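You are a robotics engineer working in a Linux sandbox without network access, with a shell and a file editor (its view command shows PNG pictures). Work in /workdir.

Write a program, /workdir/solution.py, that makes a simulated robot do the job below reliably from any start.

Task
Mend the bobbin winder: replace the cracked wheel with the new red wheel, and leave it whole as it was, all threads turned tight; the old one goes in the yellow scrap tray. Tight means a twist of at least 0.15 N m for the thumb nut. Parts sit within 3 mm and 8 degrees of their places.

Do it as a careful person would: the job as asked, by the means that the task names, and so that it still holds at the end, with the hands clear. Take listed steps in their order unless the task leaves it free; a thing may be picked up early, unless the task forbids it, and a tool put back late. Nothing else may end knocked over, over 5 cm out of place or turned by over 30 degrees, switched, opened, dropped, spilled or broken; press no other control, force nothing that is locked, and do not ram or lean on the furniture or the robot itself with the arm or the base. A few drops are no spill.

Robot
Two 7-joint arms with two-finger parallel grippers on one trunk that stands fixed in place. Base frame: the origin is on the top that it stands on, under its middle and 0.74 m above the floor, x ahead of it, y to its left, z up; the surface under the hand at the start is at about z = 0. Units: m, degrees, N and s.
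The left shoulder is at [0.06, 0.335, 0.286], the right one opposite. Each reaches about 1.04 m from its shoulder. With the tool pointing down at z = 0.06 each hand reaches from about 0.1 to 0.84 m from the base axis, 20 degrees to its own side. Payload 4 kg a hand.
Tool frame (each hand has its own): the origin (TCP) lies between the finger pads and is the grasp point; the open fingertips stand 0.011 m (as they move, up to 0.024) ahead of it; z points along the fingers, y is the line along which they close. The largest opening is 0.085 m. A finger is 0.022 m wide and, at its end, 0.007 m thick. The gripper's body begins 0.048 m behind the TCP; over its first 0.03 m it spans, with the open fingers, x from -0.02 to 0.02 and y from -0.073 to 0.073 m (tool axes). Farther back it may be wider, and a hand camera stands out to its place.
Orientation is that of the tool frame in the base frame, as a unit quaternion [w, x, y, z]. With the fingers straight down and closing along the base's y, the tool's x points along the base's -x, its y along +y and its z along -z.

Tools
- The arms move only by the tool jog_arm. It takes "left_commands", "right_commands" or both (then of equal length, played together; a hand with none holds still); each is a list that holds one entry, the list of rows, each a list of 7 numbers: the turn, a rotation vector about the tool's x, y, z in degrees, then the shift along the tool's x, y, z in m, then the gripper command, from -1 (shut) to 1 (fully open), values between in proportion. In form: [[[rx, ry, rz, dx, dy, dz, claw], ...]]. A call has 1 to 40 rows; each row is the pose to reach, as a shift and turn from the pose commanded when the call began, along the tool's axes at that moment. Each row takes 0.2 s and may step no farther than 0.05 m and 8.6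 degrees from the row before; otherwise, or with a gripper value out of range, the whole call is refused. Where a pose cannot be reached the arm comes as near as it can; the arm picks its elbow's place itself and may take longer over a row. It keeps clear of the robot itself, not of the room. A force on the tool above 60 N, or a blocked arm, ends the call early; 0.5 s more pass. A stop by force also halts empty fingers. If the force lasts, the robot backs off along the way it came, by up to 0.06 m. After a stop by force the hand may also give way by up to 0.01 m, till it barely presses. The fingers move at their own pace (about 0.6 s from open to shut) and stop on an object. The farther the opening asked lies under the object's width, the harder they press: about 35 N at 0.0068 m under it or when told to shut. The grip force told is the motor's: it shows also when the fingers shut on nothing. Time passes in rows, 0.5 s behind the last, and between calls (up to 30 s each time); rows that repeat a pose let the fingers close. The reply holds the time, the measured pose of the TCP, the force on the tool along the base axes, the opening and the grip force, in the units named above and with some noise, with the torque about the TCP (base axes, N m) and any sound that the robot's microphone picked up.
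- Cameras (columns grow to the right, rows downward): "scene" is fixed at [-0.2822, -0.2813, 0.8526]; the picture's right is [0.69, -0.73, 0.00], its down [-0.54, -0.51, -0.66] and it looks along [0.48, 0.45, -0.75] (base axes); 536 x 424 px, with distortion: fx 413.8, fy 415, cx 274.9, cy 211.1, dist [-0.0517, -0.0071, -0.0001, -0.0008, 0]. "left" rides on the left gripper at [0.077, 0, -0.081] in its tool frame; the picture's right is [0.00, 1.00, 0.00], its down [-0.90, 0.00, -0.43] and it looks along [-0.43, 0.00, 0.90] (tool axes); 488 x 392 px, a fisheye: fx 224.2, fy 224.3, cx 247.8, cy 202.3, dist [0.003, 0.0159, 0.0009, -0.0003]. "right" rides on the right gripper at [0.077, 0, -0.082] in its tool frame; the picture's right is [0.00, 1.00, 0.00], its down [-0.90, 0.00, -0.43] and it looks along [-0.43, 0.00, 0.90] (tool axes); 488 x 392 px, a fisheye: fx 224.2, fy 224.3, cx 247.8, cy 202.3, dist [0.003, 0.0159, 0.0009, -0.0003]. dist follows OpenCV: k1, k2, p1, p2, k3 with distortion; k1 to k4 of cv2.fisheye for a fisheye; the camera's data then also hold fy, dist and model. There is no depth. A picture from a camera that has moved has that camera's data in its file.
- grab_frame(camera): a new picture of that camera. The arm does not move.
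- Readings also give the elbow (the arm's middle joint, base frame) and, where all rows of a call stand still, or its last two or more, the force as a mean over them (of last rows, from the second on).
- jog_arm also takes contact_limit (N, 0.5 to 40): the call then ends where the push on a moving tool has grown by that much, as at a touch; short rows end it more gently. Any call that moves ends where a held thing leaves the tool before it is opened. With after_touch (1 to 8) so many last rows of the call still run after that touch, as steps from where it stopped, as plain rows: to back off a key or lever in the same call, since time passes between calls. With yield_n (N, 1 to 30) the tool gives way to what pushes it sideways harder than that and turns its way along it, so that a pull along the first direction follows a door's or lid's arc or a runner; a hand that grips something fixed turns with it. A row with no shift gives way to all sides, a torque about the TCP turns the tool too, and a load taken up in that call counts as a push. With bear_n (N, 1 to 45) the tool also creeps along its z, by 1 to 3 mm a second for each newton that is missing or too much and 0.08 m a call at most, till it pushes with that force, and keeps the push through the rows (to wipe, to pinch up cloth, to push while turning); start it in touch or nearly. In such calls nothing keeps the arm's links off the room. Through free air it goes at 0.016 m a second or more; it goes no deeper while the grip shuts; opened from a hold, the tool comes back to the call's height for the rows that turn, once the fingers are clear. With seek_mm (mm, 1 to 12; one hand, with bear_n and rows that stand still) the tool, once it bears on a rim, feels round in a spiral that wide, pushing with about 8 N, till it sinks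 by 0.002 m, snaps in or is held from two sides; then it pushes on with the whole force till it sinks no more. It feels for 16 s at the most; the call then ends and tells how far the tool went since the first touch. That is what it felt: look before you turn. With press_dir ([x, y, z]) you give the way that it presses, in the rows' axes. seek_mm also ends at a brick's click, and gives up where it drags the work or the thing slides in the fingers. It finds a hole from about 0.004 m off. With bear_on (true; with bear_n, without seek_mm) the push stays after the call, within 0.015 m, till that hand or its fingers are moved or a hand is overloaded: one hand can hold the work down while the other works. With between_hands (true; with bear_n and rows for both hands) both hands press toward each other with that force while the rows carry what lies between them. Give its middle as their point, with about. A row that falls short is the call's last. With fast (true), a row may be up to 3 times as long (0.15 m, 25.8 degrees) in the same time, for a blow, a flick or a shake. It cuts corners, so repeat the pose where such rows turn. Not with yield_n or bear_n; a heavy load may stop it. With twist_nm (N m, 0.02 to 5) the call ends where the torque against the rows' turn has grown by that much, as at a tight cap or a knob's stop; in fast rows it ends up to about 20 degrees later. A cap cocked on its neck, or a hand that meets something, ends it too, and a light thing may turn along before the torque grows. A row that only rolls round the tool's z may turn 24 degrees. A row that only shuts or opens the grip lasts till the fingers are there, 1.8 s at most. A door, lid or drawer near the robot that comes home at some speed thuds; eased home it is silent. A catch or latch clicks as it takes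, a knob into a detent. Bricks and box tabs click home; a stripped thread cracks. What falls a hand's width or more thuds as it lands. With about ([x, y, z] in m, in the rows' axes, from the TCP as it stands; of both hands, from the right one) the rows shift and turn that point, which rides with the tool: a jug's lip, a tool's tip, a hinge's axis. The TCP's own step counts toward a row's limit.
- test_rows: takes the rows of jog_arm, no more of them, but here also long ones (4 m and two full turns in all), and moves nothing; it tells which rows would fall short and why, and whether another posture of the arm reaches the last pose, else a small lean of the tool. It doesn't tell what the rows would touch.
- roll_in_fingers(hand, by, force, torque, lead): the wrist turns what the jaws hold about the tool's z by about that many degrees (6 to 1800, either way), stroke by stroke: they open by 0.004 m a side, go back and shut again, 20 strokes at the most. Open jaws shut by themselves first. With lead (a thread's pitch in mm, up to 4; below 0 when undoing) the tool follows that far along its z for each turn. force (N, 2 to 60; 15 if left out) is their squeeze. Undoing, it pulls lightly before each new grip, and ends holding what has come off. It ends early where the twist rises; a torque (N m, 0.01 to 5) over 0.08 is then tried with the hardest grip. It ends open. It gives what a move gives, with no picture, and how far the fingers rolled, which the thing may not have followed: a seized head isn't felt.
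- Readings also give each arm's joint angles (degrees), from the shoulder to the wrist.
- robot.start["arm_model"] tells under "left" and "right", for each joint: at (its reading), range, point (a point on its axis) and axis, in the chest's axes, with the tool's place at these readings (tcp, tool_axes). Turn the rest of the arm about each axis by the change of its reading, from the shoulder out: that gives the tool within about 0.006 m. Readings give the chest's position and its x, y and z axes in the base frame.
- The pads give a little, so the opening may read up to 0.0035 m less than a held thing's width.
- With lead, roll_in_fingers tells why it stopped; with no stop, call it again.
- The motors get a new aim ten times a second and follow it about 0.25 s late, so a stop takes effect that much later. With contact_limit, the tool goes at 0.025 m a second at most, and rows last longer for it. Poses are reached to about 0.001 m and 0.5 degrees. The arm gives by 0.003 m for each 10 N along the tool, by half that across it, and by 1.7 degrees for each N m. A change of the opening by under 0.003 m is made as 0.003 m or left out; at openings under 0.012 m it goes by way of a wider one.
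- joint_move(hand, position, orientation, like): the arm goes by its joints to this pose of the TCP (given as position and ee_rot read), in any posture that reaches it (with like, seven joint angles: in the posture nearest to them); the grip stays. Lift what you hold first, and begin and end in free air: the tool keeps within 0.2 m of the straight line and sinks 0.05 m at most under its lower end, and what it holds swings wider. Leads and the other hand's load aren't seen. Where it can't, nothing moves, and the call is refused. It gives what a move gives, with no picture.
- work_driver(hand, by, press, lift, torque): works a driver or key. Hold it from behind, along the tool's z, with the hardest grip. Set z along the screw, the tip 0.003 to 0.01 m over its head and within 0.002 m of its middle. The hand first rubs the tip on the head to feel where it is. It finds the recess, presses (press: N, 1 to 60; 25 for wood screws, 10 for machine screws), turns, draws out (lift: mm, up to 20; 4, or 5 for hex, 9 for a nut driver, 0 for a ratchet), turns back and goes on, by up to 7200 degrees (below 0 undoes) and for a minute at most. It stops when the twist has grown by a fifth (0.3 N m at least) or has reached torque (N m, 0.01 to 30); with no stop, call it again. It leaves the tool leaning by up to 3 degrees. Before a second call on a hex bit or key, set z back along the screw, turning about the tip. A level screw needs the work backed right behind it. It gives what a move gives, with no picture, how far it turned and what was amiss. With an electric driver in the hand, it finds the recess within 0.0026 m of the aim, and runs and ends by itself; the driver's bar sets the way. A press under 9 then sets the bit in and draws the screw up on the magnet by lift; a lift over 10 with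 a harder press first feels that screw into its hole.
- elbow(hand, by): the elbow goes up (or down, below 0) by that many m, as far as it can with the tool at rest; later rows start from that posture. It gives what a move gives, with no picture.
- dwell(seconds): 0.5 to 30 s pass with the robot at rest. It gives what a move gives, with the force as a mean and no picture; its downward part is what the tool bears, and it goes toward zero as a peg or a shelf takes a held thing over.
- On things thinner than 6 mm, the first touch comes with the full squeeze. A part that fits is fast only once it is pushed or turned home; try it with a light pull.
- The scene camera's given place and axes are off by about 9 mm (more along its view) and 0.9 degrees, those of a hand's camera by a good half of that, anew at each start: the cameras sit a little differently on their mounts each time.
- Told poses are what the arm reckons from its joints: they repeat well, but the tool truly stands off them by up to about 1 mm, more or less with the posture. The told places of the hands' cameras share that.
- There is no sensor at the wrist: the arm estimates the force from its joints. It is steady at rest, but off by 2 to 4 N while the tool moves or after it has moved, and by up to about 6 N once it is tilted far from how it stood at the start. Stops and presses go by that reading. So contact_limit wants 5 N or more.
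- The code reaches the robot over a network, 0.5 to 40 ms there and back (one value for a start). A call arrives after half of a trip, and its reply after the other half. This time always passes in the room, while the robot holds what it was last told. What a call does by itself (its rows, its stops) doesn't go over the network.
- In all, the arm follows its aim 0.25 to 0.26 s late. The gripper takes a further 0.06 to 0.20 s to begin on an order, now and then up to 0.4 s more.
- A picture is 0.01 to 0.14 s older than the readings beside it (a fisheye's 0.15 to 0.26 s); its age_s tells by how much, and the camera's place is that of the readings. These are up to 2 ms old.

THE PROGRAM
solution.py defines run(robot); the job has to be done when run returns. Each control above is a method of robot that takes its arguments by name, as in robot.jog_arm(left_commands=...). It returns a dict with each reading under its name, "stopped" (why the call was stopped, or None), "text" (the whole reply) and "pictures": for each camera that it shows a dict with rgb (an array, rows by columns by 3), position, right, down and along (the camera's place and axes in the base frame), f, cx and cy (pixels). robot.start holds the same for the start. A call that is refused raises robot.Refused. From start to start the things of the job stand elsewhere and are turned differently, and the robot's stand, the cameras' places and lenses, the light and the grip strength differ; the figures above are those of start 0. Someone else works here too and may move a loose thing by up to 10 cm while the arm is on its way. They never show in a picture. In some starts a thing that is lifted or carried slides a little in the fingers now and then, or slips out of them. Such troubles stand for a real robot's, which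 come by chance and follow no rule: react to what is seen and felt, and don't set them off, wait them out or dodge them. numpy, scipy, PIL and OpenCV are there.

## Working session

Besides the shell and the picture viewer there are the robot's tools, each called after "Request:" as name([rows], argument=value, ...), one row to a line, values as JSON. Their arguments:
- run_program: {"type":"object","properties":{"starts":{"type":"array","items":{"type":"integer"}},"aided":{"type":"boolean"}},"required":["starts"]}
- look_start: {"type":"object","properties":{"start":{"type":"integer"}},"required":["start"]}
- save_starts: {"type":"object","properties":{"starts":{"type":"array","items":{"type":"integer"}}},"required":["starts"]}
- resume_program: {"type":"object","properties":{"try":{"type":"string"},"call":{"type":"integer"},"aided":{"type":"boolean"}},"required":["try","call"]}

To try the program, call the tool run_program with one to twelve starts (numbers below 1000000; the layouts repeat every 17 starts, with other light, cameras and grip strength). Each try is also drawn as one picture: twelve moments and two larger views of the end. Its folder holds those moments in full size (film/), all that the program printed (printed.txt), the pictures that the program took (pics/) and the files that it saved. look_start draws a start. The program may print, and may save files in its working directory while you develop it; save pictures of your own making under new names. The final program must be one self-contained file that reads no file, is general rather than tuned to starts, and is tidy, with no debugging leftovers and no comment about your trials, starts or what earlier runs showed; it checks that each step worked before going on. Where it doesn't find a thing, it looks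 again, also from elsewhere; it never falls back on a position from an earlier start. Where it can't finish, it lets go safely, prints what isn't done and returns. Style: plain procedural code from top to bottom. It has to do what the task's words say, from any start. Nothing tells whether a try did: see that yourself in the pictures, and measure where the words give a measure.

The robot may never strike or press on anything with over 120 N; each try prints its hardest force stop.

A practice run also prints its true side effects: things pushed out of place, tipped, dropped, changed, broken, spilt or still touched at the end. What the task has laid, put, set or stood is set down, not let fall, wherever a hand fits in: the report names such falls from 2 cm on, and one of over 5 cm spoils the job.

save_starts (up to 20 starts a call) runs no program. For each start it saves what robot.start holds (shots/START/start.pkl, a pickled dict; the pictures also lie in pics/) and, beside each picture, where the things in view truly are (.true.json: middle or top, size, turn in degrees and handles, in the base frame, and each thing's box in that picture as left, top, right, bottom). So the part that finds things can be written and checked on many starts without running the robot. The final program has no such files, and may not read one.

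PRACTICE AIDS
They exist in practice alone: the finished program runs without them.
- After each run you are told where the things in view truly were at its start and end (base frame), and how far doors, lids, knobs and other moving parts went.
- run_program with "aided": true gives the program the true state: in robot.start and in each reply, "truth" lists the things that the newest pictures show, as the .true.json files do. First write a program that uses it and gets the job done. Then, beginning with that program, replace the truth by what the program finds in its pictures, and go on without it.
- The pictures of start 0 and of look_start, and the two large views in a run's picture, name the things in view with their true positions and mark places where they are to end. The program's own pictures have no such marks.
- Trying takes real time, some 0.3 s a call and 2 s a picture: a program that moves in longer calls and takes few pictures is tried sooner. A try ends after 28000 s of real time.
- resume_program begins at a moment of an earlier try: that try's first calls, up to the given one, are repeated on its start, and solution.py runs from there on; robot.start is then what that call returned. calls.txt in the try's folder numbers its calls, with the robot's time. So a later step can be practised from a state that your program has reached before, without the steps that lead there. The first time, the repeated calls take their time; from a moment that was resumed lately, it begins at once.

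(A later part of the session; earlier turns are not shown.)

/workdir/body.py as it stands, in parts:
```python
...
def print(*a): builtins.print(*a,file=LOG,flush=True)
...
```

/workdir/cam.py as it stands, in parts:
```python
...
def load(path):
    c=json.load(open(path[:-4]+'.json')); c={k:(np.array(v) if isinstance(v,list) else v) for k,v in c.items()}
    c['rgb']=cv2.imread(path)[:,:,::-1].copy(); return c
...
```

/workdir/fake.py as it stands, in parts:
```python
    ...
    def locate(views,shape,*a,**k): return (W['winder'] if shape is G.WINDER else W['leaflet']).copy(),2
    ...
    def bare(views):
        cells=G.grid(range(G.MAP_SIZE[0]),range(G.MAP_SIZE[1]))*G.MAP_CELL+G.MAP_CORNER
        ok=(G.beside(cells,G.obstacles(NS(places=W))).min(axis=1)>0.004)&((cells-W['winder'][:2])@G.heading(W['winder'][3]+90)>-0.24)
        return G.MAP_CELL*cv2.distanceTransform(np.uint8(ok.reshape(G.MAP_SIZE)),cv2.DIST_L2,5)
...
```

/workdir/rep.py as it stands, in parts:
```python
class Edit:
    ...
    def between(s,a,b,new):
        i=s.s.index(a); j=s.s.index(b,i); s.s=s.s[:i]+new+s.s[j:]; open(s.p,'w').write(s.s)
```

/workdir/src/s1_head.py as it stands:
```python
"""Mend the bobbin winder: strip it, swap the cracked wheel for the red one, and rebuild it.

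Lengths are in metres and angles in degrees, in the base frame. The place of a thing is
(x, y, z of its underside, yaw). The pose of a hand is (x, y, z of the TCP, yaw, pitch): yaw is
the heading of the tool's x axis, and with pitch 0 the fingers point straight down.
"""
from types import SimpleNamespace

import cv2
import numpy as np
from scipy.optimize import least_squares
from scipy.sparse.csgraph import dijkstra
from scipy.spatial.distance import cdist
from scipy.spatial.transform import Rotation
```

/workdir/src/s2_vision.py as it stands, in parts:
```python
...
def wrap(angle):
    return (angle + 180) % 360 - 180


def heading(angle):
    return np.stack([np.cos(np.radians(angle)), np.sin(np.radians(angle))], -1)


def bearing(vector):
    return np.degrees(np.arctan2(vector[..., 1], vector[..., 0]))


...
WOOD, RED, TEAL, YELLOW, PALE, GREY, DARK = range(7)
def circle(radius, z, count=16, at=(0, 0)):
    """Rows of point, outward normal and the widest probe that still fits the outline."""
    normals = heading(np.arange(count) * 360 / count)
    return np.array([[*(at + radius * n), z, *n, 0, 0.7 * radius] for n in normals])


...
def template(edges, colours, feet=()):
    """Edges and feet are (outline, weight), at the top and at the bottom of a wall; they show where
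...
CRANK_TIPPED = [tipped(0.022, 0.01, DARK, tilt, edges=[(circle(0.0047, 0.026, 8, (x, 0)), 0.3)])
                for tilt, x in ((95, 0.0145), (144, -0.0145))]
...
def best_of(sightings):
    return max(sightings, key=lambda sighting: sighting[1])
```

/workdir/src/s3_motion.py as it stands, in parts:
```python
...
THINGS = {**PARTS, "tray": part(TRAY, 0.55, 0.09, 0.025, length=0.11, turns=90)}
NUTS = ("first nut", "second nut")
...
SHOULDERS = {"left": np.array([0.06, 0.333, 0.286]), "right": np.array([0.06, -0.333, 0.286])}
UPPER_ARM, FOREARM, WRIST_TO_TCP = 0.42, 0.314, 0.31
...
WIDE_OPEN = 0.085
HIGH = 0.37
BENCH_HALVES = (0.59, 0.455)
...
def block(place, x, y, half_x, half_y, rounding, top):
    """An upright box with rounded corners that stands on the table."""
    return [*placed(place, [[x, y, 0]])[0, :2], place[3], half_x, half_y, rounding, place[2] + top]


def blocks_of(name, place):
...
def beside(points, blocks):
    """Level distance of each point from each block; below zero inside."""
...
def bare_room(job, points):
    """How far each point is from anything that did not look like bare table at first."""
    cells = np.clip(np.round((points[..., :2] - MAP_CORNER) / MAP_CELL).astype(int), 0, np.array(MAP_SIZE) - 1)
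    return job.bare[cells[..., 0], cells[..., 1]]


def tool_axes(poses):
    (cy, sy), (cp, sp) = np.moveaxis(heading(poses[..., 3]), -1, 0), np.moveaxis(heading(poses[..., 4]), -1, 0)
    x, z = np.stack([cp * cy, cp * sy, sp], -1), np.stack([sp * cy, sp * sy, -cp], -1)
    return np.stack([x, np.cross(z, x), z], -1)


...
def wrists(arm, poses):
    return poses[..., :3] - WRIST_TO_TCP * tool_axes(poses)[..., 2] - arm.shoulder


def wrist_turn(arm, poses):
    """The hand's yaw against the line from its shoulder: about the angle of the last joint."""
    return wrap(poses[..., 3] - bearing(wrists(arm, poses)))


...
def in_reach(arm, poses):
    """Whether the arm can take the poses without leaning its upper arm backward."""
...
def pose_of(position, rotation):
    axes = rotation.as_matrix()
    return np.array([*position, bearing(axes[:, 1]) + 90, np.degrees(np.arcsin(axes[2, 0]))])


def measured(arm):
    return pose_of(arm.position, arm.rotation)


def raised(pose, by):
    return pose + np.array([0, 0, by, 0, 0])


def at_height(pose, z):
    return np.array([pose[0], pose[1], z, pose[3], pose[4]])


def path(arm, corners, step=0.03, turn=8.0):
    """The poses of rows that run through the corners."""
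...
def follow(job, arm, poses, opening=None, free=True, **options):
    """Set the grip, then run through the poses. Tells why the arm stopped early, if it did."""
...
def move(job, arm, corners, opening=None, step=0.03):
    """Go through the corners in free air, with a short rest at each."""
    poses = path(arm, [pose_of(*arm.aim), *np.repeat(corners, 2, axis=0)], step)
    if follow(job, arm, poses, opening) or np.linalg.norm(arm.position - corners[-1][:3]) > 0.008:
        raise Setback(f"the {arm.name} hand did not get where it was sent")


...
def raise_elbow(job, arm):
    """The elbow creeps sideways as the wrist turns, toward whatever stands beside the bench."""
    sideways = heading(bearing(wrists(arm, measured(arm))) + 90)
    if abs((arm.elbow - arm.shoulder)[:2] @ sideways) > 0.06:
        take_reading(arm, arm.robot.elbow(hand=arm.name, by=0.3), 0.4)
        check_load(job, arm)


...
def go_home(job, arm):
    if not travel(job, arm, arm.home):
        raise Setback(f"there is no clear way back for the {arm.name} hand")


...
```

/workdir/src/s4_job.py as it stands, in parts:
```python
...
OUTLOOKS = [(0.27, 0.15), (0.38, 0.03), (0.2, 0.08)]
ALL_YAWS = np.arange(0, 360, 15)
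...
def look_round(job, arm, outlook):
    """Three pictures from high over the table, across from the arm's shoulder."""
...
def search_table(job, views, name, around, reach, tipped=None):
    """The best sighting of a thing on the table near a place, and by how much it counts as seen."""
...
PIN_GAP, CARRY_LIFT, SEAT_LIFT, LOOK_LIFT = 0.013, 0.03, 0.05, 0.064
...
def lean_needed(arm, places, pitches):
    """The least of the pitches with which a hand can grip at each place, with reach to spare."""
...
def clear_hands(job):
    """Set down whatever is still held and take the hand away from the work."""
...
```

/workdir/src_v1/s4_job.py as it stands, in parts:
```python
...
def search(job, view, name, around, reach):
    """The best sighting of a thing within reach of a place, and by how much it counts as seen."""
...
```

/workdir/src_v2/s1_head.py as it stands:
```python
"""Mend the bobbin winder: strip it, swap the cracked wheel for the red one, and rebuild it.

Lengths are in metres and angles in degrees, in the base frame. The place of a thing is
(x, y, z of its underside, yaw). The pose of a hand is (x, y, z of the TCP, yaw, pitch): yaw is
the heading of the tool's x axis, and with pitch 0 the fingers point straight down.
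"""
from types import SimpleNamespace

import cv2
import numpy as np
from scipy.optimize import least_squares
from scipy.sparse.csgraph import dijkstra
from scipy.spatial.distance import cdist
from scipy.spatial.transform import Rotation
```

```bash
cd /workdir && cat body.py | head -40; grep -a "did not get" -B1 runs/016_start63/log.txt | cut -c1-420 | head -24; python3 - <<'E'
import json
for t in json.load(open('shots/0/pics/000_scene.true.json')) if __import__('os').path.exists('shots/0/pics/000_scene.true.json') else []: print(t)
E
ls shots/0 shots/0/pics
```

```text
import builtins
LOG=open('log.txt','w')
def print(*a): builtins.print(*a,file=LOG,flush=True)
def use(h):
    S.h=h; S.claw=1.0; resync()
def d(y): return np.array([np.cos(np.radians(y)),np.sin(np.radians(y))])
def still(n=2): return [[0,0,0,0,0,0,S.claw]]*n
def trial(xy,ztop,zend,offs,name,yaw):
    for o in offs:
        print('--- trial',name,o)
        q=np.array(xy)+np.array(o[:2])/1000
        go([*q,ztop+0.004],yaw+(o[2] if len(o)>2 else 0))
        r=go([*q,zend-0.003],step=0.002,contact_limit=6)
        print('   depth left mm',round((meas()[0][2]-zend)*1000,1)); pic(name,'drive')
        if meas()[0][2]-zend>0.002:
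            r=jog(still(),bear_n=6,seek_mm=2.5); short(r)
            print('   depth left mm',round((meas()[0][2]-zend)*1000,1)); pic(name,'drive')
        if meas()[0][2]-zend>0.002 and name=='crank':
            r=roll(-40,astep=3,bear_n=3); short(r)
            print('   depth left mm',round((meas()[0][2]-zend)*1000,1)); pic(name,'drive')
        if o is not offs[-1]:
            go([*meas()[0][:2],ztop+0.004],step=0.005)
def strokes(xy,y0,n,sign,astep=24,**kw):
    # sign +1 tightens
    for i in range(n):
        grip(0.035); roll(wrap(yaw_of(meas()[1])-(y0+sign*75)),astep=astep)
        grip(0); r=roll(sign*150,sign*0.001*150/360,astep=astep,**kw); short(r)
        if r['stopped']: return True
def run(robot):
    init(robot,'right')
    T={t['name']:t for t in robot.start['truth']}
    c=np.array(T['winder cover']['centre'])[:2]; a=T['winder cover']['yaw']
    if a==-45: c=np.array([0.2304,-0.2517])
    work='right' if c[1]>0 else 'left'; idle='left' if work=='right' else 'right'; s=1 if work=='left' else -1
    use(idle); go([0.315,-0.585*s,0.40],-45*s,astep=8.5,v=True); pic()
    use(work); base=np.array([0.06,0.33*s]); rad=np.degrees(np.arctan2(*(c-base)[::-1]))
    p=meas()[0]; go([p[0],p[1],0.37])
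    for k,rel in enumerate((-80*s,0,80*s)):
        go([0.27,c[1]*0.8,0.37],rad+rel,astep=8.5,hold=1,v=True); pic()
    y0=a if abs(wrap(a-rad))<90 else a+180
 686.7   #615 l jog 4  [0.0489, 0.0843, 0.0815, 202.8, 53.9] w 0.0203 32.2 F [0.4, -0.2, 3.5] el [0.33, 0.19, 0.57] STOP stopped in row 3 (left hand): the arm was blocked (upper arm on something outside); the commanded pose is now the measured one left joints allow a turn about the tool's z of: [230.0, -210.0] | the left upper arm leant on something, up to 44 N | hardest press of base, trunk or arm so far: 40 N | sto
 686.7 !! Setback the left hand did not get where it was sent in move
--
 792.4   #693 l jog 6  [0.3178, 0.1868, 0.1926, -20.9, -0.2] w 0.085 0.1 F [-0.2, -2.0, 0.5] el [0.16, 0.38, 0.69] STOP stopped in row 6 (left hand): the arm was blocked (upper arm on something outside); the commanded pose is now the measured one left joints allow a turn about the tool's z of: [90.0, -340.0] | the left upper arm leant on something, up to 28 N | hardest press of base, trunk or arm so far: 40 N | stops
 792.4 !! Setback the left hand did not get where it was sent in move
--
 795.9   #697 l jog 6  [0.2821, 0.1533, 0.2265, -41.9, 0.5] w 0.085 0.0 F [-1.0, -1.3, 1.5] el [0.15, 0.39, 0.69] STOP stopped in row 4 (left hand): the arm was blocked (upper arm on something outside); the commanded pose is now the measured one left joints allow a turn about the tool's z of: [80.0, -350.0] | the left upper arm leant on something, up to 52 N | hardest press of base, trunk or arm so far: 51 N | stops 
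 795.9 !! Setback the left hand did not get where it was sent in move
--
 796.9   #699 l jog 3  [0.273, 0.1455, 0.2278, -40.7, 0.9] w 0.085 0.1 F [-0.8, -2.1, 1.8] el [0.15, 0.39, 0.69] STOP stopped in row 2 (left hand): the arm was blocked (upper arm on something outside); the commanded pose is now the measured one left joints allow a turn about the tool's z of: [90.0, -340.0] | the left upper arm leant on something, up to 57 N | hardest press of base, trunk or arm so far: 57 N | stops s
 796.9 !! Setback the left hand did not get where it was sent in move
--
 798.8   #701 l jog 7  [0.2617, 0.1339, 0.2305, -39.7, 1.6] w 0.085 0.0 F [-0.2, -0.9, 1.8] el [0.14, 0.38, 0.69] STOP stopped in row 2 (left hand): the arm was blocked (upper arm on something outside); the commanded pose is now the measured one left joints allow a turn about the tool's z of: [90.0, -340.0] | the left upper arm leant on something, up to 58 N | hardest press of base, trunk or arm so far: 57 N | stops 
 798.8 !! Setback the left hand did not get where it was sent in move
--
 800.0   #703 l jog 7  [0.2415, 0.1005, 0.2339, -38.4, 2.6] w 0.085 0.1 F [0.5, -1.2, 0.9] el [0.17, 0.38, 0.69] STOP stopped in row 3 (left hand): the arm was blocked (upper arm on something outside); the commanded pose is now the measured one left joints allow a turn about the tool's z of: [100.0, -330.0] | the left upper arm leant on something, up to 58 N | hardest press of base, trunk or arm so far: 57 N | stops 
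 800.0 !! Setback the left hand did not get where it was sent in move
 800.0 RESULT bobbin tilt STUCK the left hand did not get where it was sent
--
 801.8   #705 l jog 3  [0.2453, 0.1034, 0.2263, -38.2, 2.8] w 0.0417 0.1 F [0.5, -1.2, 0.7] el [0.17, 0.37, 0.69] STOP stopped in row 3 (left hand): the arm was blocked (upper arm on something outside); the commanded pose is now the measured one left joints allow a turn about the tool's z of: [100.0, -330.0] | the left upper arm leant on something, up to 70 N | hardest press of base, trunk or arm so far: 68 N | stops
 801.8 !! Setback the left hand did not get where it was sent in move
--
 833.4   #726 l jog 7  [0.4549, -0.0096, 0.372, -39.3, 0.8] w 0.085 0.1 F [-0.4, 0.6, 1.4] el [0.28, 0.25, 0.64] STOP stopped in row 7 (left hand): the arm was blocked (upper arm on something outside); the commanded pose is now the measured one left joints allow a turn about the tool's z of: [20.0, -350.0] | the left upper arm leant on something, up to 36 N | hardest press of base, trunk or arm so far: 68 N | stops s
 833.4 !! Setback the left hand did not get where it was sent in move
time_s
things
shots/0:
pics
start.pkl

shots/0/pics:
000_left.json
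000_left.png
000_left.true.json
000_right.json
000_right.png
000_right.true.json
000_scene.json
000_scene.png
000_scene.true.json
```

View /workdir/runs/016_start63/film.png

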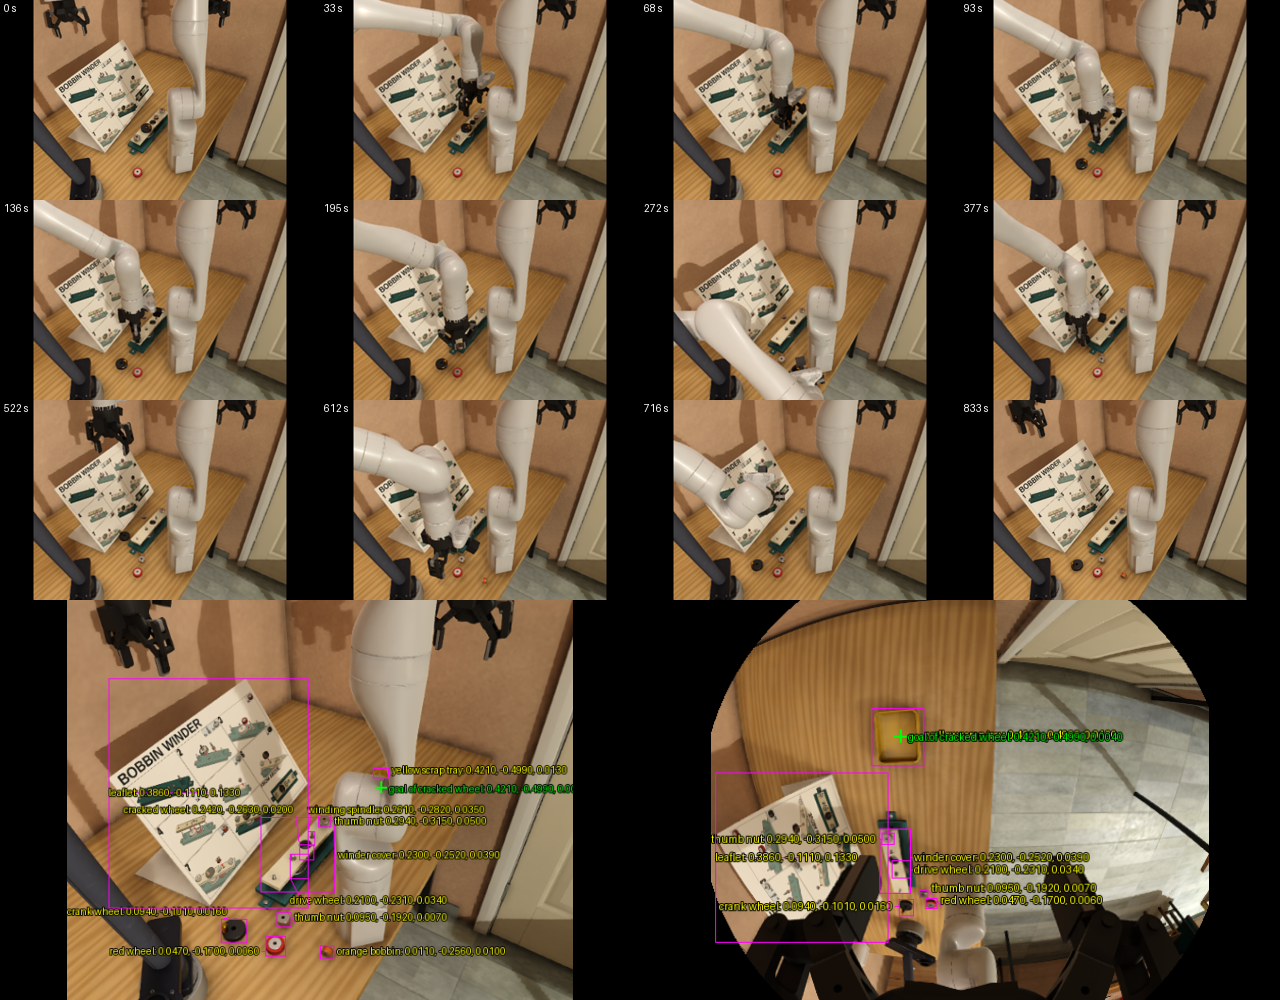

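```bash
cd /workdir && cat t15.py; python3 t15.py 'runs/016*' | head -40; grep -ac "leant" runs/016_start*/log.txt
```

```text
from t14 import *
for run in sorted(glob.glob(sys.argv[1])):
    run=run[5:]; s=list(series(run)); txt=open(f'runs/{run}/log.txt',errors='ignore').read()
    m=re.search(r"fit_mount .*?\[([-\d.]+), ([-\d.]+), 0.0, ([-\d.]+)\]",re.sub(r'np\.float64\(([^)]*)\)',r'\1',txt))
    if not m: continue
    w=np.array([float(x) for x in m.groups()]); out=[]
    for h in 'lr':
        c=[x for x in s if x[1]==h]
        e=np.array([x[5] for x in c]); d=e[:,:2]-w[:2]; u=d@heading(w[2]); v=d@heading(w[2]+90); i=v.argmax(); j=u.argmax()
        out.append('%s vmax %.2f (t %.0f side %.2f wt %.0f) umax %.2f zmin %.2f side max %.2f'%(h,v[i],c[i][0],c[i][6],c[i][8],u[j],e[:,2].min(),max(abs(x[6]) for x in c)))
    print(run,' | '.join(out))
016_start51 l vmax -0.08 (t 5 side -0.02 wt 0) umax -0.19 zmin 0.70 side max 0.02 | r vmax 0.14 (t 125 side -0.06 wt 130) umax 0.38 zmin 0.41 side max 0.14
016_start52 l vmax 0.32 (t 6 side 0.01 wt -140) umax -0.19 zmin 0.42 side max 0.14 | r vmax -0.18 (t 5 side 0.00 wt -0) umax -0.02 zmin 0.70 side max 0.00
016_start53 l vmax 0.31 (t 6 side 0.01 wt -139) umax -0.15 zmin 0.46 side max 0.22 | r vmax -0.16 (t 5 side 0.02 wt -1) umax -0.02 zmin 0.70 side max 0.02
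016_start55 l vmax 0.40 (t 536 side 0.17 wt -52) umax -0.16 zmin 0.47 side max 0.17 | r vmax -0.17 (t 5 side 0.01 wt -0) umax -0.02 zmin 0.70 side max 0.01
016_start56 l vmax 0.29 (t 227 side 0.00 wt -0) umax -0.21 zmin 0.43 side max 0.12 | r vmax -0.15 (t 5 side 0.02 wt -0) umax -0.02 zmin 0.70 side max 0.02
016_start57 l vmax 0.31 (t 563 side 0.01 wt -0) umax -0.18 zmin 0.41 side max 0.18 | r vmax -0.14 (t 474 side -0.03 wt -7) umax 0.21 zmin 0.60 side max 0.14
016_start58 l vmax 0.34 (t 363 side 0.05 wt -80) umax -0.18 zmin 0.38 side max 0.27 | r vmax -0.18 (t 5 side 0.00 wt -0) umax -0.02 zmin 0.70 side max 0.00
016_start61 l vmax -0.09 (t 5 side -0.02 wt 0) umax -0.29 zmin 0.70 side max 0.02 | r vmax 0.29 (t 223 side -0.30 wt 20) umax 0.33 zmin 0.35 side max 0.30
016_start62 l vmax 0.41 (t 648 side 0.07 wt -96) umax -0.14 zmin 0.24 side max 0.29 | r vmax -0.15 (t 5 side 0.03 wt -0) umax -0.02 zmin 0.70 side max 0.03
016_start63 l vmax 0.41 (t 800 side 0.12 wt 14) umax -0.14 zmin 0.36 side max 0.25 | r vmax -0.17 (t 5 side 0.01 wt -0) umax -0.02 zmin 0.70 side max 0.01
016_start66 l vmax 0.34 (t 207 side 0.09 wt -37) umax -0.17 zmin 0.33 side max 0.28 | r vmax -0.04 (t 335 side 0.02 wt -38) umax 0.09 zmin 0.66 side max 0.02
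runs/016_start51/log.txt:0
runs/016_start52/log.txt:0
runs/016_start53/log.txt:0
runs/016_start55/log.txt:9
runs/016_start56/log.txt:0
runs/016_start57/log.txt:0
runs/016_start58/log.txt:0
runs/016_start61/log.txt:0
runs/016_start62/log.txt:2
runs/016_start63/log.txt:11
runs/016_start66/log.txt:0
runs/016_start67/log.txt:0
```

```bash
cd /workdir && python3 - <<'E'
import json
for t in json.load(open('shots/0/pics/000_scene.true.json'))['things']:
    if 'crank' in t['name']: print(t)
E
python3 - <<'E'
import re,glob
# crank grips: width vs relative yaw
for f in sorted(glob.glob('/workdir/runs/01[3-6]_start*/log.txt')):
    L=open(f,errors='ignore').read().split('\n'); tr=None
    for i,l in enumerate(L):
        m=re.search(r"(search_all|search_table) \('crank'.*yaw (-?[\d.]+) tilt 0",l)
        if m: tr=float(m.group(2))
        m=re.search(r"jog 1  \[(.*?)\] w (0.0[34]\d*) (\d+\.\d)",l)
        if m and float(m.group(3))>10 and float(m.group(2))>0.036 and tr is not None and ('crank' in L[i+1] or 'crank' in L[i+2]):
            y=float(m.group(1).split(',')[3]); print('%4.0f:%.1f'%((tr-y)%90,1000*float(m.group(2))),end='  '); tr=None
E
```

```text
{'name': 'crank wheel', 'centre': [0.185, 0.188, 0.06], 'size': [0.04, 0.047, 0.032], 'yaw': -90.0, 'tilt': 0, 'foot_top_z': [0.044, 0.076], 'box': [258, 217, 276, 233]}
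  90:40.8    89:40.5    90:40.4     0:40.3    90:40.3     0:40.3     0:40.3     0:40.8     0:40.5     0:40.4     0:40.8    90:40.3     0:40.5    89:40.5     0:40.3    12:43.6    12:43.6    12:43.6    90:40.3    80:41.3    87:40.3     0:40.3     0:40.3     1:40.8     6:40.3     0:40.5    42:42.4     7:40.5    83:40.7    90:40.4    89:40.4     0:40.4    41:40.4    60:46.8    62:46.8    31:40.4    60:46.8    29:40.8    60:46.8    44:44.4    40:40.4    55:46.4    46:45.2    43:44.4    26:46.4    88:40.8     1:40.5     1:40.5    90:40.5     0:40.3    58:40.9     0:40.5    34:46.4    30:46.7    28:46.7    29:46.7    16:43.2     0:40.3     3:40.9     2:40.9    53:46.5    41:41.3    90:40.4    77:43.2    90:40.6     0:40.6    40:40.6    75:44.9     1:40.6    90:40.6    61:46.8    60:46.8    26:46.4    14:44.9    13:44.9    16:42.9    90:40.5    29:46.9    29:46.9    30:46.9    18:42.9  
```

```bash
cd /workdir && cp -r src src_v3 && cat rep.py && python3 - <<'E'
from rep import Edit
e=Edit('s3_motion.py')
e('''def part(shape, seen, width, height, seat=None, engages=0.0, length=0.0, grip=0, turns=0, metal=False,
         tipped=()):
    """A part's template and the score at which it counts as seen; its width in the jaws and its
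    height; its seat (along the winder, height) and how far it slides onto its pin there; the yaw
    of its grip against the winder's; and how far round its yaw has to be looked for."""''',
'''def part(shape, seen, width, height, seat=None, engages=0.0, length=0.0, grip=0, facets=15, turns=0,
         metal=False, tipped=()):
    """A part's template and the score at which it counts as seen; its width in the jaws and its
    height; its seat (along the winder, height) and how far it slides onto its pin there; the yaw
    of its grip against the winder's, and the angle to the next grip; and how far round its yaw
    has to be looked for."""''')
e('''        rim=rim[:, :3], width=width, height=height,
        seat=seat, engages=engages, length=length, grip=grip, turns=turns, tipped=tipped)''',
'''        lump=template([(circle(half, half), 1)], [(circle(0.4 * half, half, 8), WOOD, -0.6), (around, WOOD, 0.6)]),
        rim=rim[:, :3], width=width, height=height, seat=seat, engages=engages, length=length,
        grip=grip, facets=facets, turns=turns, tipped=tipped)''')
e('''0.010, grip=90, turns=180, tipped=CRANK_TIPPED),''','''0.010, grip=90, facets=60, turns=180,
                  tipped=CRANK_TIPPED),''')
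e('''length=0.208, turns=180),''','''length=0.208, facets=180, turns=180),''')
e.between('def obstacles(job, skip=()):','def beside(','''def walls(job):
    """The arms keep to the stretch of bench round the winder, as walls may lie beyond it."""
    winder = job.places.get("winder")
    sides = [(s * (BENCH_HALVES[0] + 1), 0) for s in (-1, 1)] + [(0, s * (BENCH_HALVES[1] + 1)) for s in (-1, 1)]
    return [block(winder, x, y, 1, 1, 0, 1) for x, y in sides if winder is not None]


def obstacles(job, skip=()):
    """The robot's own columns and all that is known. The hands keep high until the winder is found."""
    mast = [[0, 0, 0, 0, 0, 0.05, 0.1], [-0.02, -0.005, 0, 0.06, 0, 0.03, 0.9]]
    columns = [[*shoulder[:2], 0, 0, 0, 0.055, 0.7] for shoulder in SHOULDERS.values()]
    things = [row for name, place in job.places.items() if name not in skip for row in blocks_of(name, place)]
    return np.array(mast + columns + (walls(job) + things or [[0, 0, 0, 2, 2, 0, 0.29]]))


''')
e.between('def in_reach(arm, poses):','# ---------------------------------------------------------------- moving a hand','''def in_reach(job, arm, poses):
    """Whether the arm can take the poses, elbow up and off the walls, without leaning backward."""
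    wrist = wrists(arm, poses)
    span = np.linalg.norm(wrist, axis=-1)
    bend = np.arccos(np.clip((UPPER_ARM ** 2 + span ** 2 - FOREARM ** 2) / (2 * UPPER_ARM * span), -1, 1))
    rise = np.arcsin(wrist[..., 2:] / span[..., None]) + bend[..., None]
    elbow = UPPER_ARM * np.concatenate([np.cos(rise) * heading(bearing(wrist)), np.sin(rise)], -1)
    wrist_bend = np.sum((wrist - elbow) * tool_axes(poses)[..., 2], axis=-1) / FOREARM
    elbow_room = beside(arm.shoulder + elbow, np.reshape(walls(job), (-1, 7))).min(axis=-1, initial=1)
    return ((span > 0.25) & (span < 0.722) & (rise[..., 0] < np.radians(88)) & (elbow_room > 0.11)
            & (wrist_bend > np.cos(np.radians(112))) & (abs(wrist_turn(arm, poses)) < 160))


''')
e('''    """Go straight up until the hand and its load are over the winder's height."""
    here = pose_of(*arm.aim)
    if here[2] < 0.115:
        follow(job, arm, path(arm, [here, at_height(here, 0.12)], 0.01))''',
'''    """Go straight up to a height, as far as the arm can."""
    here = pose_of(*arm.aim)
    follow(job, arm, path(arm, [here, at_height(here, max(here[2], z))], 0.012))''')
e('def rise(job, arm):','def rise(job, arm, z):')
e('vias[in_reach(arm, vias) &','vias[in_reach(job, arm, vias) &')
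e('300 * ~in_reach(arm, poses)','300 * ~in_reach(job, arm, poses)')
e('in_reach(arm, poses) & in_reach(arm, raised(poses, lift))','in_reach(job, arm, poses) & in_reach(job, arm, raised(poses, lift))')
e('''            for corner in path(arm, [pose_of(*arm.aim), *corners], np.inf, 25 if arm.load and arm.load.askew else 65):
''','''            route = np.vstack([pose_of(*arm.aim), corners])
            for corner in path(arm, route, np.inf, 25 if abs(route[:, 4]).max() > 20 else 65):
''')
e('''    for _ in range(12):
        if not len(poses):''','''    for spacing in np.linspace(0.03, 0.1, 12):
        if not len(poses):''')
e('''.T) > 0.03) | (poses[:, 4] != best[4])''','''.T) > spacing) | (poses[:, 4] != best[4])''')

e=Edit('s4_job.py')
e('''def hunt(job, name):''','''def search_far(job, views, name):
    """Where on the whole table a thing seems to be; one that has rolled shows as a lump on what was bare."""
    last, blocks = job.places[name], obstacles(job, [name])
    place, margin = search_table(job, views, name, last, 0.45)
    if margin < 0.1 and THINGS[name].tipped:
        new = lambda places: np.minimum(bare_room(job, places), beside(places, blocks).min(axis=1)) > 0.01
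        lump, score = locate(views, THINGS[name].lump, (*last[:2], 0, 0), (0.45, 0.45, 0, 0), 0.005, new)
        place, margin = best_of([(place, margin), (lump, score - 0.5)])
    return place if margin > -0.05 else last


def hunt(job, name):''')
e('''    arm, last = job.active, job.places[name]
    best = last, -1.0, 0
    for outlook in (None, None, *OUTLOOKS):
        around = search_table(job, look_round(job, arm, outlook), name, last, 0.45)[0] if outlook else last
''','''    arm, views, best = job.active, [], (job.places[name], -1.0, 0)
    for outlook in (None, None, *OUTLOOKS):
        views = look_round(job, arm, outlook) if outlook else views
        around = search_far(job, views, name) if views else job.places[name]
''')
e('PITCH_RANGE = (-32, 62)','PITCH_RANGE = (-32, 50)')
e('''    yaws, shares = place[3] - (0 if tilt else job.turns[name]) + ALL_YAWS, np.array([0, -0.2, 0.2, -0.4, 0.4])
    if name in job.seated:
        pitches, shares = [0], shares[:1]
    if 0 < tilt < 180 or thing.length or (name in job.seated and name not in NUTS):
        yaws = yaws[0] + np.array([0, 180])
''','''    shares, facets = np.array([0, -0.2, 0.2, -0.4, 0.4]), thing.facets
    if name in job.seated:
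        pitches, shares = [0], shares[:1]
    if 0 < tilt < 180 or (name in job.seated and name not in NUTS):
        facets = 180
    yaws = place[3] - (0 if tilt else job.turns[name]) + np.arange(0, 360, facets)
''')
e('costs += abs(wrap(poses[:, 3] - yaws[0])) / 15','costs += abs(wrap(poses[:, 3] - yaws[0])) / 30')
e('def lean_needed(arm, places, pitches):','def lean_needed(job, arm, places, pitches):')
e('(in_reach(arm, poses) & in_reach(arm, raised(poses, LOOK_LIFT)))','(in_reach(job, arm, poses) & in_reach(job, arm, raised(poses, LOOK_LIFT)))')
e('lean_needed(taker, places,','lean_needed(job, taker, places,')
e('lean_needed(job.worker, job.places','lean_needed(job, job.worker, job.places')
e('''    move(job, job.helper, [at_height(measured(job.helper), job.helper.home[2]), job.helper.home])
    move(job, job.worker, [at_height(measured(job.worker), HIGH)])
''','''    for arm in (job.helper, job.worker):
        rise(job, arm, arm.home[2])
    go_home(job, job.helper)
''')
e('''    """After a setback, open fingers that have shut on nothing and lift the hand off the work."""
    if not arm.load and not arm.opening:
        grip(job, arm, min(WIDE_OPEN, arm.width + 0.012))
    rise(job, arm)''','''    """After a setback, open fingers that have shut on nothing and lift the arm off the work."""
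    if not arm.load and not arm.opening:
        grip(job, arm, min(WIDE_OPEN, arm.width + 0.012))
    raise_elbow(job, arm)
    rise(job, arm, 0.12)''')
e('''        except Setback as setback:
            trouble = setback''','''        except (Setback, job.active.robot.Refused) as setback:
            trouble = setback''')
e('''        except (Stuck, robot.Refused) as trouble:
            clear_hands(job)''','''        except Stuck as trouble:
            clear_hands(job)''')
e('''    outward = np.sign(helper.shoulder[1])
''','''    outward, ahead = np.sign(helper.shoulder[1]), bearing(worker.position - worker.shoulder)
''')
e('''    worker.home = np.array([*worker.position[:2], HIGH, bearing(worker.position - worker.shoulder), 0])''',
'''    worker.home = np.array([*(worker.shoulder[:2] + 0.5 * heading(ahead)), HIGH, ahead, 0])''')
E
cat t17.py; cat t21.py; grep -n "in_reach\|lean_needed\|rise(" fake.py src/*.py
```

```text
class Edit:
    def __init__(s,p): s.p='/workdir/src/'+p; s.s=open(s.p).read()
    def __call__(s,a,b):
        assert s.s.count(a)==1,(s.s.count(a),a); s.s=s.s.replace(a,b); open(s.p,'w').write(s.s)
    def between(s,a,b,new):
        i=s.s.index(a); j=s.s.index(b,i); s.s=s.s[:i]+new+s.s[j:]; open(s.p,'w').write(s.s)
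from ev import *
def hunts(pattern):
    for run in sorted(glob.glob('runs/'+pattern)):
        run=run[5:]
        try: R=list(recs(run))
        except Exception as e: continue
        for i,x in enumerate(R):
            for u in x.get('uses',[]):
                if u['kind']!='search_all': continue
                xs=R[i-u['count']+1:i+1]; name=u['name']
                T=[t for y in xs for t in y['truth'] if t['name']==NAMES.get(name,name) and not t.get('old')]
                if 'nut' in name:
                    other=u['places'].get('second nut' if name=='first nut' else 'first nut'); T=[t for t in T if other is None or apart(t['centre'],other)>0.008]
                yield run,xs,u,(T[-1] if T else None)
if __name__=='__main__':
  for run,xs,u,t in hunts(sys.argv[1]):
    r=u['result']; w=u['places']['winder']
    if t:
        d=np.subtract(t['centre'][:2],w[:2]); uv=np.round([d@heading(w[3]),d@heading(w[3]+90)],3).tolist()
    print(run[4:],xs[-1]['call'],u['name'],'got tilt',r[2],'z %.3f m %.2f'%(r[0][2],r[1]),'| true',t and (t['tilt'],t['foot_top_z'],uv,'from last %.0f'%(1000*apart(t['centre'],u['around'])),'err %.0f'%(1000*apart(t['centre'],r[0]))))
import os; os.environ["OMP_NUM_THREADS"]=os.environ["OPENBLAS_NUM_THREADS"]="1"
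from t17 import *
part=int(sys.argv[2]); seen=set(); k=0
for run,xs,u,t in hunts(sys.argv[1]):
    name=u['name']; key=(run,name,t and t['tilt'],t and tuple(np.round(t['centre'][:2],2)),tuple(np.round(u['around'][:2],1)))
    if key in seen or name=='tray' or name[-5:] not in sys.argv[3]: continue
    seen.add(key); k+=1
    if k%2!=part: continue
    V=[make_view(x['pic'],u['mount']) for x in xs]; w=u['places']['winder']
    job=NS(places=u['places'],seated={n for n in PARTS if n in u['places'] and n!=name and apart(u['places'][n],seat_of(w,n))<0.002})
    t0=time.time(); p,m,tilt=search_all(job,V,name,u['around']); h=search_heaps(job,V,name,u['around'],0.13)
    print(run[9:],xs[-1]['call'],name[-5:],'T',t and (t['tilt'],t['foot_top_z'][0],'far'*(apart(t['centre'],u['around'])>0.13)),'got',tilt,'m %.2f z %.3f e%s'%(m,p[2],t and '%.0f'%(1000*apart(p,t['centre']))),'| heap %.2f e%s'%(h[1],t and '%.0f'%(1000*apart(h[0],t['centre']))),'%.0fs'%(time.time()-t0),flush=True)
fake.py:66:                if not G.in_reach(arm,pose) and S.t>9: say('out of reach',h,pose.round(3))
src/s3_motion.py:173:def in_reach(job, arm, poses):
src/s3_motion.py:313:def rise(job, arm, z):
src/s3_motion.py:339:    nodes = np.vstack([ends, vias[in_reach(job, arm, vias) & (clearance(vias, balls, blocks) > 0.005)]])
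src/s3_motion.py:351:    tolls = 1 + 3 * ramp(room, 0.03, 0.012) + 30 * ramp(room, 0.012, 0.004) + 300 * ~in_reach(job, arm, poses)
src/s3_motion.py:391:    usable = np.flatnonzero(in_reach(job, arm, poses) & in_reach(job, arm, raised(poses, lift)))
src/s4_job.py:371:def lean_needed(job, arm, places, pitches):
src/s4_job.py:377:    reached = (in_reach(job, arm, poses) & in_reach(job, arm, raised(poses, LOOK_LIFT))).all(axis=0)
src/s4_job.py:387:    leans = lean_needed(job, taker, places, [0] if taker is job.worker else ALL_PITCHES[:7])
src/s4_job.py:688:        rise(job, arm, arm.home[2])
src/s4_job.py:710:    if np.isinf(lean_needed(job, job.worker, job.places["tray"][None], [0, 16, -16])[0]):
src/s4_job.py:727:    rise(job, arm, 0.12)
```

Request:
save_starts(starts=[67,62,68,69,70,71,72,73,74,75,76,77,78,79,80,81,82,83,84,85])

```text
shots/67: start.pkl, pics/000_scene.true.json, pics/000_right.true.json, pics/000_left.true.json
shots/62: start.pkl, pics/000_scene.true.json, pics/000_right.true.json, pics/000_left.true.json
shots/68: start.pkl, pics/000_scene.true.json, pics/000_right.true.json, pics/000_left.true.json
shots/69: start.pkl, pics/000_scene.true.json, pics/000_right.true.json, pics/000_left.true.json
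shots/70: start.pkl, pics/000_scene.true.json, pics/000_right.true.json, pics/000_left.true.json
shots/71: start.pkl, pics/000_scene.true.json, pics/000_right.true.json, pics/000_left.true.json
shots/72: start.pkl, pics/000_scene.true.json, pics/000_right.true.json, pics/000_left.true.json
shots/73: start.pkl, pics/000_scene.true.json, pics/000_right.true.json, pics/000_left.true.json
shots/74: start.pkl, pics/000_scene.true.json, pics/000_right.true.json, pics/000_left.true.json
shots/75: start.pkl, pics/000_scene.true.json, pics/000_right.true.json, pics/000_left.true.json
shots/76: start.pkl, pics/000_scene.true.json, pics/000_right.true.json, pics/000_left.true.json
shots/77: start.pkl, pics/000_scene.true.json, pics/000_right.true.json, pics/000_left.true.json
shots/78: start.pkl, pics/000_scene.true.json, pics/000_right.true.json, pics/000_left.true.json
shots/79: start.pkl, pics/000_scene.true.json, pics/000_right.true.json, pics/000_left.true.json
shots/80: start.pkl, pics/000_scene.true.json, pics/000_right.true.json, pics/000_left.true.json
shots/81: start.pkl, pics/000_scene.true.json, pics/000_right.true.json, pics/000_left.true.json
shots/82: start.pkl, pics/000_scene.true.json, pics/000_right.true.json, pics/000_left.true.json
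shots/83: start.pkl, pics/000_scene.true.json, pics/000_right.true.json, pics/000_left.true.json
shots/84: start.pkl, pics/000_scene.true.json, pics/000_right.true.json, pics/000_left.true.json
shots/85: start.pkl, pics/000_scene.true.json, pics/000_right.true.json, pics/000_left.true.json
```

```bash
cd /workdir && python3 - <<'E'
import pickle,glob,numpy as np
for f in sorted(glob.glob('shots/*/start.pkl'),key=lambda f:int(f.split('/')[1])):
    s=pickle.load(open(f,'rb')); n=int(f.split('/')[1])
    if n>17: print(n,n%17,np.round(s['left_position'],3),np.round(s['right_position'],3),np.round(s['left_joint angles']).astype(int),np.round(s['right_joint angles']).astype(int))
E
cat fake.py
```

```text
62 11 [ 0.539 -0.07   0.29 ] [ 0.415 -0.473  0.294] [ 40  48   2  37  -2  95 141] [  22   15   57   98  -13   74 -142]
67 16 [ 0.535 -0.09   0.284] [ 0.41  -0.565  0.272] [ 42  50   4  33  -2  97 140] [ -16   18   24   93   -8   71 -138]
68 0 [0.369 0.512 0.327] [0.375 0.021 0.272] [ -12    7   22   96   -3   78 -146] [ 48  24   0  83   0  74 132]
69 1 [ 0.458 -0.038  0.367] [ 0.395 -0.487  0.342] [ 42  33   0  50   0  97 137] [   6    9   37   92   -5   81 -148]
70 2 [ 0.46  -0.013  0.367] [ 0.469 -0.588  0.289] [ 33  31 -15  54   8  95 134] [ -12   26   32   79  -14   79 -135]
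71 3 [0.38  0.453 0.32 ] [0.373 0.048 0.357] [  21    6   47  100   -4   76 -153] [ 52  24   4  66  -2  90 131]
72 4 [ 0.456 -0.061  0.366] [ 0.452 -0.466  0.358] [ 41  36 -10  45   6  99 132] [  21   18   57   82  -15   88 -145]
73 5 [ 0.457 -0.049  0.366] [ 0.372 -0.504  0.356] [ 39  35 -10  48   6  98 133] [   1    6   35   92   -4   83 -146]
74 6 [ 0.543 -0.012  0.292] [ 0.386 -0.584  0.349] [ 28  43 -19  48  13  91 138] [ -26   14   16   83   -4   84 -138]
75 7 [ 0.459 -0.026  0.366] [ 0.416 -0.456  0.3  ] [ 42  32   0  52   0  96 138] [  24   14   55   97  -12   75 -147]
76 8 [ 0.452 -0.087  0.304] [ 0.373 -0.56   0.34 ] [ 37  40 -23  53  14  90 125] [ -19   11   22   89   -4   81 -139]
77 9 [ 0.453 -0.077  0.366] [ 0.36  -0.497  0.366] [ 47  38   3  42  -2 100 135] [  -4    4   27   92   -2   85 -148]
78 10 [0.428 0.458 0.334] [ 0.375 -0.024  0.283] [  22   14   53   90  -11   81 -148] [ 40  19  -5  88   2  73 134]
79 11 [ 0.458 -0.049  0.366] [ 0.445 -0.568  0.271] [ 44  34   0  48   0  98 136] [ -11   23   30   87  -12   73 -137]
80 12 [ 0.458 -0.038  0.367] [ 0.385 -0.497  0.352] [ 42  33  -2  50   1  97 137] [  -4    7   28   91   -3   82 -148]
81 13 [ 0.458 -0.046  0.366] [ 0.445 -0.519  0.275] [ 43  34  -1  48   1  98 136] [   2   20   40   92  -14   73 -140]
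82 14 [0.428 0.548 0.345] [0.376 0.    0.316] [  -7   17   33   81   -9   84 -140] [ 46  21   0  79   0  80 134]
83 15 [ 0.459 -0.022  0.367] [ 0.504 -0.523  0.272] [ 41  31  -1  53   0  96 138] [   0   28   38   81  -18   77 -141]
84 16 [ 0.459 -0.02   0.367] [ 0.343 -0.503  0.354] [ 40  31  -3  53   1  96 138] [ -17    2   16   95   -1   82 -148]
85 0 [0.431 0.646 0.286] [0.373 0.054 0.332] [ -29   26   19   78   -8   78 -132] [ 52  26   3  69  -1  86 130]
"""Kinematic stand-in: tests planning only. usage: fake.py layout[:seed] ..."""
import os; os.environ["OMP_NUM_THREADS"]=os.environ["OPENBLAS_NUM_THREADS"]="1"
import sys,json,glob,pickle,time,numpy as np,cv2
from dev import module
from types import SimpleNamespace as NS
from scipy.spatial.transform import Rotation
np.set_printoptions(suppress=True)
def layout(s):
    T={}
    for f in glob.glob(f'shots/{s}/pics/*.true.json'):
        for t in json.load(open(f))['things']:
            if 'centre' in t: T[t['name']]=np.array([*t['centre'][:2],0,t['yaw']],float)
    l=T['leaflet']; a=np.radians(l[3]); l[:2]-=0.099*np.array([-np.sin(a),np.cos(a)])
    return {'winder':T['winder cover'],'leaflet':l,'tray':T['yellow scrap tray'],'red wheel':T['red wheel']}
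def simulate(s,seed=0,verbose=False):
    g=module('s1_head.py','s2_vision.py','s3_motion.py','s4_job.py'); G=NS(**g); W=layout(s); rng=np.random.default_rng(seed)
    for n in G.PARTS:
        if n!='red wheel': W[n]=G.seat_of(W['winder'],n)
    st=pickle.load(open(f'shots/{s}/start.pkl','rb')); S=NS(t=0,job=None,log=[],trace=[],worst=(1,''),step='',pics=0,thread={n:0 for n in G.NUTS})
    A={h:NS(p=np.array(st[h+'_position']),r=Rotation.from_quat(np.roll(st[h+'_ee_rot'],-1)),w=0.085,held=None) for h in('left','right')}
    def reply(stopped=None):
        d={'stopped':stopped,'text':'','time_s':S.t}
        for h,a in A.items(): d.update({h+'_position':a.p.copy(),h+'_ee_rot':np.roll(a.r.as_quat(),1),h+'_gripper_width':a.w,h+'_elbow':G.SHOULDERS[h]+[0,0,0.4]})
        return d
    def say(*a):
        S.log.append(' '.join(map(str,a)))
        if verbose: print('%5.0f'%S.t,*a)
    def bump(n,far):
        for _ in range(200):
            p=W[n].copy(); p[:2]+=rng.uniform(0.3*far,far)*G.heading(rng.uniform(0,360)); p[2]=0; p[3]+=rng.uniform(-30,30)
            B=G.obstacles(NS(places={k:v for k,v in W.items() if k!=n})); rim=G.placed(p,G.THINGS[n].rim)
            v=(rim[:,:2]-W['winder'][:2])@G.heading(W['winder'][3]+90)
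            if G.beside(rim,B).min()>(0.01 if far>0.07 else 0.0) and v.min()>-0.23: W[n]=p; return True
    class R:
        class Refused(Exception): pass
        start=reply()
        def test_rows(self,**k): return {'text':'every row is in reach'}
        def roll_in_fingers(self,hand,**k):
            A[hand].held=None; A[hand].w=0.034; return reply('torque asked')
        def jog_arm(self,left_commands=None,right_commands=None,contact_limit=None,**k):
            h='left' if left_commands else 'right'; a=A[h]; rows=np.array((left_commands or right_commands)[0]); p0,r0=a.p.copy(),a.r; prev=np.zeros(7)
            assert len(rows)<=40 and abs(rows[:,6]).max()<=1.0001
            arm=[x for x in (S.job.worker,S.job.helper) if x.name==h][0]
            for row in rows:
                d=(Rotation.from_rotvec(prev[:3],degrees=True).inv()*Rotation.from_rotvec(row[:3],degrees=True)).as_rotvec(degrees=True)
                assert np.linalg.norm(row[3:6]-prev[3:6])<=0.05 and (np.linalg.norm(d)<=8.6 or np.linalg.norm(d[:2])<0.1),(row,prev)
                prev=row; S.t+=0.2; p,r=p0+r0.apply(row[3:6]),r0*Rotation.from_rotvec(row[:3],degrees=True); w=(row[6]+1)*0.0425
                if w>0.01: a.held=None; a.w=w
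                elif not a.held and a.w>0.01:
                    tip=a.p+a.r.apply([0,0,0.02]); c=[n for n in G.PARTS if np.linalg.norm(W[n][:3]+[0,0,0.005]-tip)<0.012+(0.04 if n=='cover' and abs(W[n][2]+0.004-tip[2])<0.004 else 0)]
                    c.sort(key=lambda n:abs(W[n][2]+0.004-tip[2])+0.1*np.linalg.norm(W[n][:2]-tip[:2]))
                    a.w=G.PARTS[c[0]].width if c else 0
                    if c: a.held=(c[0],a.r.inv().apply(W[c[0]][:3]-a.p),W[c[0]][3]-G.pose_of(a.p,a.r)[3])
                if a.held:
                    n,off,turn=a.held; q=p+r.apply(off); seat=G.seat_of(W['winder'],n)
                    floor=seat[2] if G.apart(q,seat)<0.004 else 0.004 if G.apart(q,W['tray'])<0.04 else 0
                    if n in G.NUTS and floor>0.04 and n not in S.job.threaded: floor+=0.006
                    if contact_limit and q[2]<floor-0.0005 and p[2]<a.p[2]: return reply('touch')
                    if contact_limit and n in G.NUTS and S.step=='put_back' and p[2]>a.p[2] and S.thread[n]: return reply('touch')
                    if 'bear_n' in k and n in G.NUTS: S.thread[n]=1
                    W[n]=np.array([*q,G.pose_of(p,r)[3]+turn])
                    if seed and arm.load and not contact_limit and rng.random()<0.004:
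                        keep=W[n]; 
                        if bump(n,0.05): a.held=None; a.w=0; a.p,a.r=p,r; say('SLIP',n,W[n].round(3)); return reply('left')
                a.p,a.r=p,r; pose=G.pose_of(p,r); S.trace.append((h,pose,a.held and a.held[0]))
                if not G.in_reach(arm,pose) and S.t>9: say('out of reach',h,pose.round(3))
                if not contact_limit and 'bear_n' not in k and S.t>6 and not (a.held and a.held[0] in S.job.threaded):
                    skip=[n for n in G.PARTS if (a.held and n==a.held[0]) or G.apart(W[n],p)<0.05 and n!='cover' and p[2]<W[n][2]+0.06 or n=='cover' and G.apart(W[n],p)<0.045 and p[2]<W[n][2]+0.05]
                    gap=G.clearance(pose[None],G.hand_balls(arm,a.w),G.obstacles(NS(places=W),skip))[0]
                    if gap<S.worst[0] and not (G.apart(p,W['winder'])<0.1 and p[2]<0.095): S.worst=(round(float(gap),4),S.step,pose.round(3).tolist())
            S.t+=0.5
            return reply()
    def look(arm): S.pics+=1; return NS(told=(np.zeros(3),np.eye(3)))
    def locate(views,shape,*a,**k): return (W['winder'] if shape is G.WINDER else W['leaflet']).copy(),2
    def search_table(job,views,name,around,reach,tipped=None):
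        if tipped: return around,-1
        if seed and reach<0.05 and rng.random()<0.12 and not (name=='tray' and not job.active.load) and bump(name,0.1): say('MOVED',name,W[name].round(3))
        p=W[name].copy()
        return (np.array([*p[:2],0,p[3]]),0.3) if G.apart(p,around)<reach*1.2 else (around,-0.3)
    def bare(views):
        cells=G.grid(range(G.MAP_SIZE[0]),range(G.MAP_SIZE[1]))*G.MAP_CELL+G.MAP_CORNER
        ok=(G.beside(cells,G.obstacles(NS(places=W))).min(axis=1)>0.004)&((cells-W['winder'][:2])@G.heading(W['winder'][3]+90)>-0.24)
        return G.MAP_CELL*cv2.distanceTransform(np.uint8(ok.reshape(G.MAP_SIZE)),cv2.DIST_L2,5)
    g.update(rate_all=lambda *a:[0],look=look,locate=locate,search_table=search_table,search_heaps=lambda job,v,n,a,*r:(a,-1),map_bare_table=bare,fit_mount=lambda v,w:(np.zeros(6),w),
             check_hold=lambda arm:None,sight=lambda v,n,p,r:(p,0.3),print=say)
    def persist(job,step,args):
        S.job=job; S.step=step.__name__
        def st(job,*a):
            try: return step(job,*a)
            except G.Setback as e: say('SETBACK',S.step,args,e); raise
        G.persist(job,st,args)
    g['persist']=persist
    def find_route(job,arm,goal,opening,count):
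        t=time.time(); r=G.find_route(job,arm,goal,opening,count); S.cpu=getattr(S,'cpu',0)+time.time()-t
        if r is None: say('no route',count,arm.name,G.pose_of(*arm.aim).round(3),goal.round(3))
        elif verbose>1: print(arm.name,arm.load and arm.load.name,r.round(3).tolist())
        return r
    g['find_route']=find_route
    def set_down(job,arm,pose,*a):
        if verbose: print('set_down',arm.name,arm.load.name,pose.round(3))
        S.__dict__.setdefault('downs',[]).append((arm.name,arm.load.name,pose)); return G.set_down(job,arm,pose,*a)
    g['set_down']=set_down
    W0={k:v.copy() for k,v in W.items()}
    t=time.time(); G.run(R())
    im=np.full((560,480,3),255,np.uint8); px=lambda p:(int(240+(W['winder'][1]-p[1])*600),int(350-(p[0]-W['winder'][0])*600))
    cells=G.grid(np.arange(-0.2,0.8,0.003),np.arange(-0.7,0.7,0.003)); 
    for c in cells[G.beside(cells,G.obstacles(NS(places=W0))).min(axis=1)<0]: cv2.circle(im,px(c),1,(170,170,170),-1)
    for (h,p,l),(h2,q,_) in zip(S.trace,S.trace[1:]):
        if h==h2: cv2.line(im,px(p),px(q),((0,0,255) if p[2]>0.1 else (0,150,255)) if l else (255,160,120) if h=='left' else (80,200,80),2 if l else 1)
    for h,n,p in getattr(S,'downs',[]):
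        cv2.polylines(im,[cv2.convexHull(np.int32([px(q) for q in G.placed(np.array([*p[:2],0,p[3]]),G.PARTS[n].rim)]))],1,(0,0,0)); cv2.putText(im,n[:3],px(p),0,0.4,(0,0,0))
    cv2.putText(im,f'{s}:{seed}',(5,20),0,0.7,(0,0,0)); cv2.imwrite(f'v/f_{s}_{seed}.png',im)
    ok=any('mended' in l for l in S.log)
    print(s,seed,'OK' if ok else 'FAIL','t %.0f cpu %.0f/%.0f pics %d'%(S.t,S.cpu,time.time()-t,S.pics),'gap',S.worst,'downs',[h[0]+n[:3] for h,n,p in getattr(S,'downs',[])],flush=True)
    if not verbose:
        L=[l for l in S.log if 'mended' not in l and not l.startswith(('SLIP','MOVED')) and not any(w in l for w in('slipped','is not where'))] if ok else S.log
        for l in (L[:6]+L[-6:] if len(L)>12 else L): print('    ',l[:170])
if __name__=='__main__':
    v=sys.argv.count('-v')
    for a in sys.argv[1:]:
        if a!='-v': simulate(*map(int,a.split(':')),verbose=v)
```

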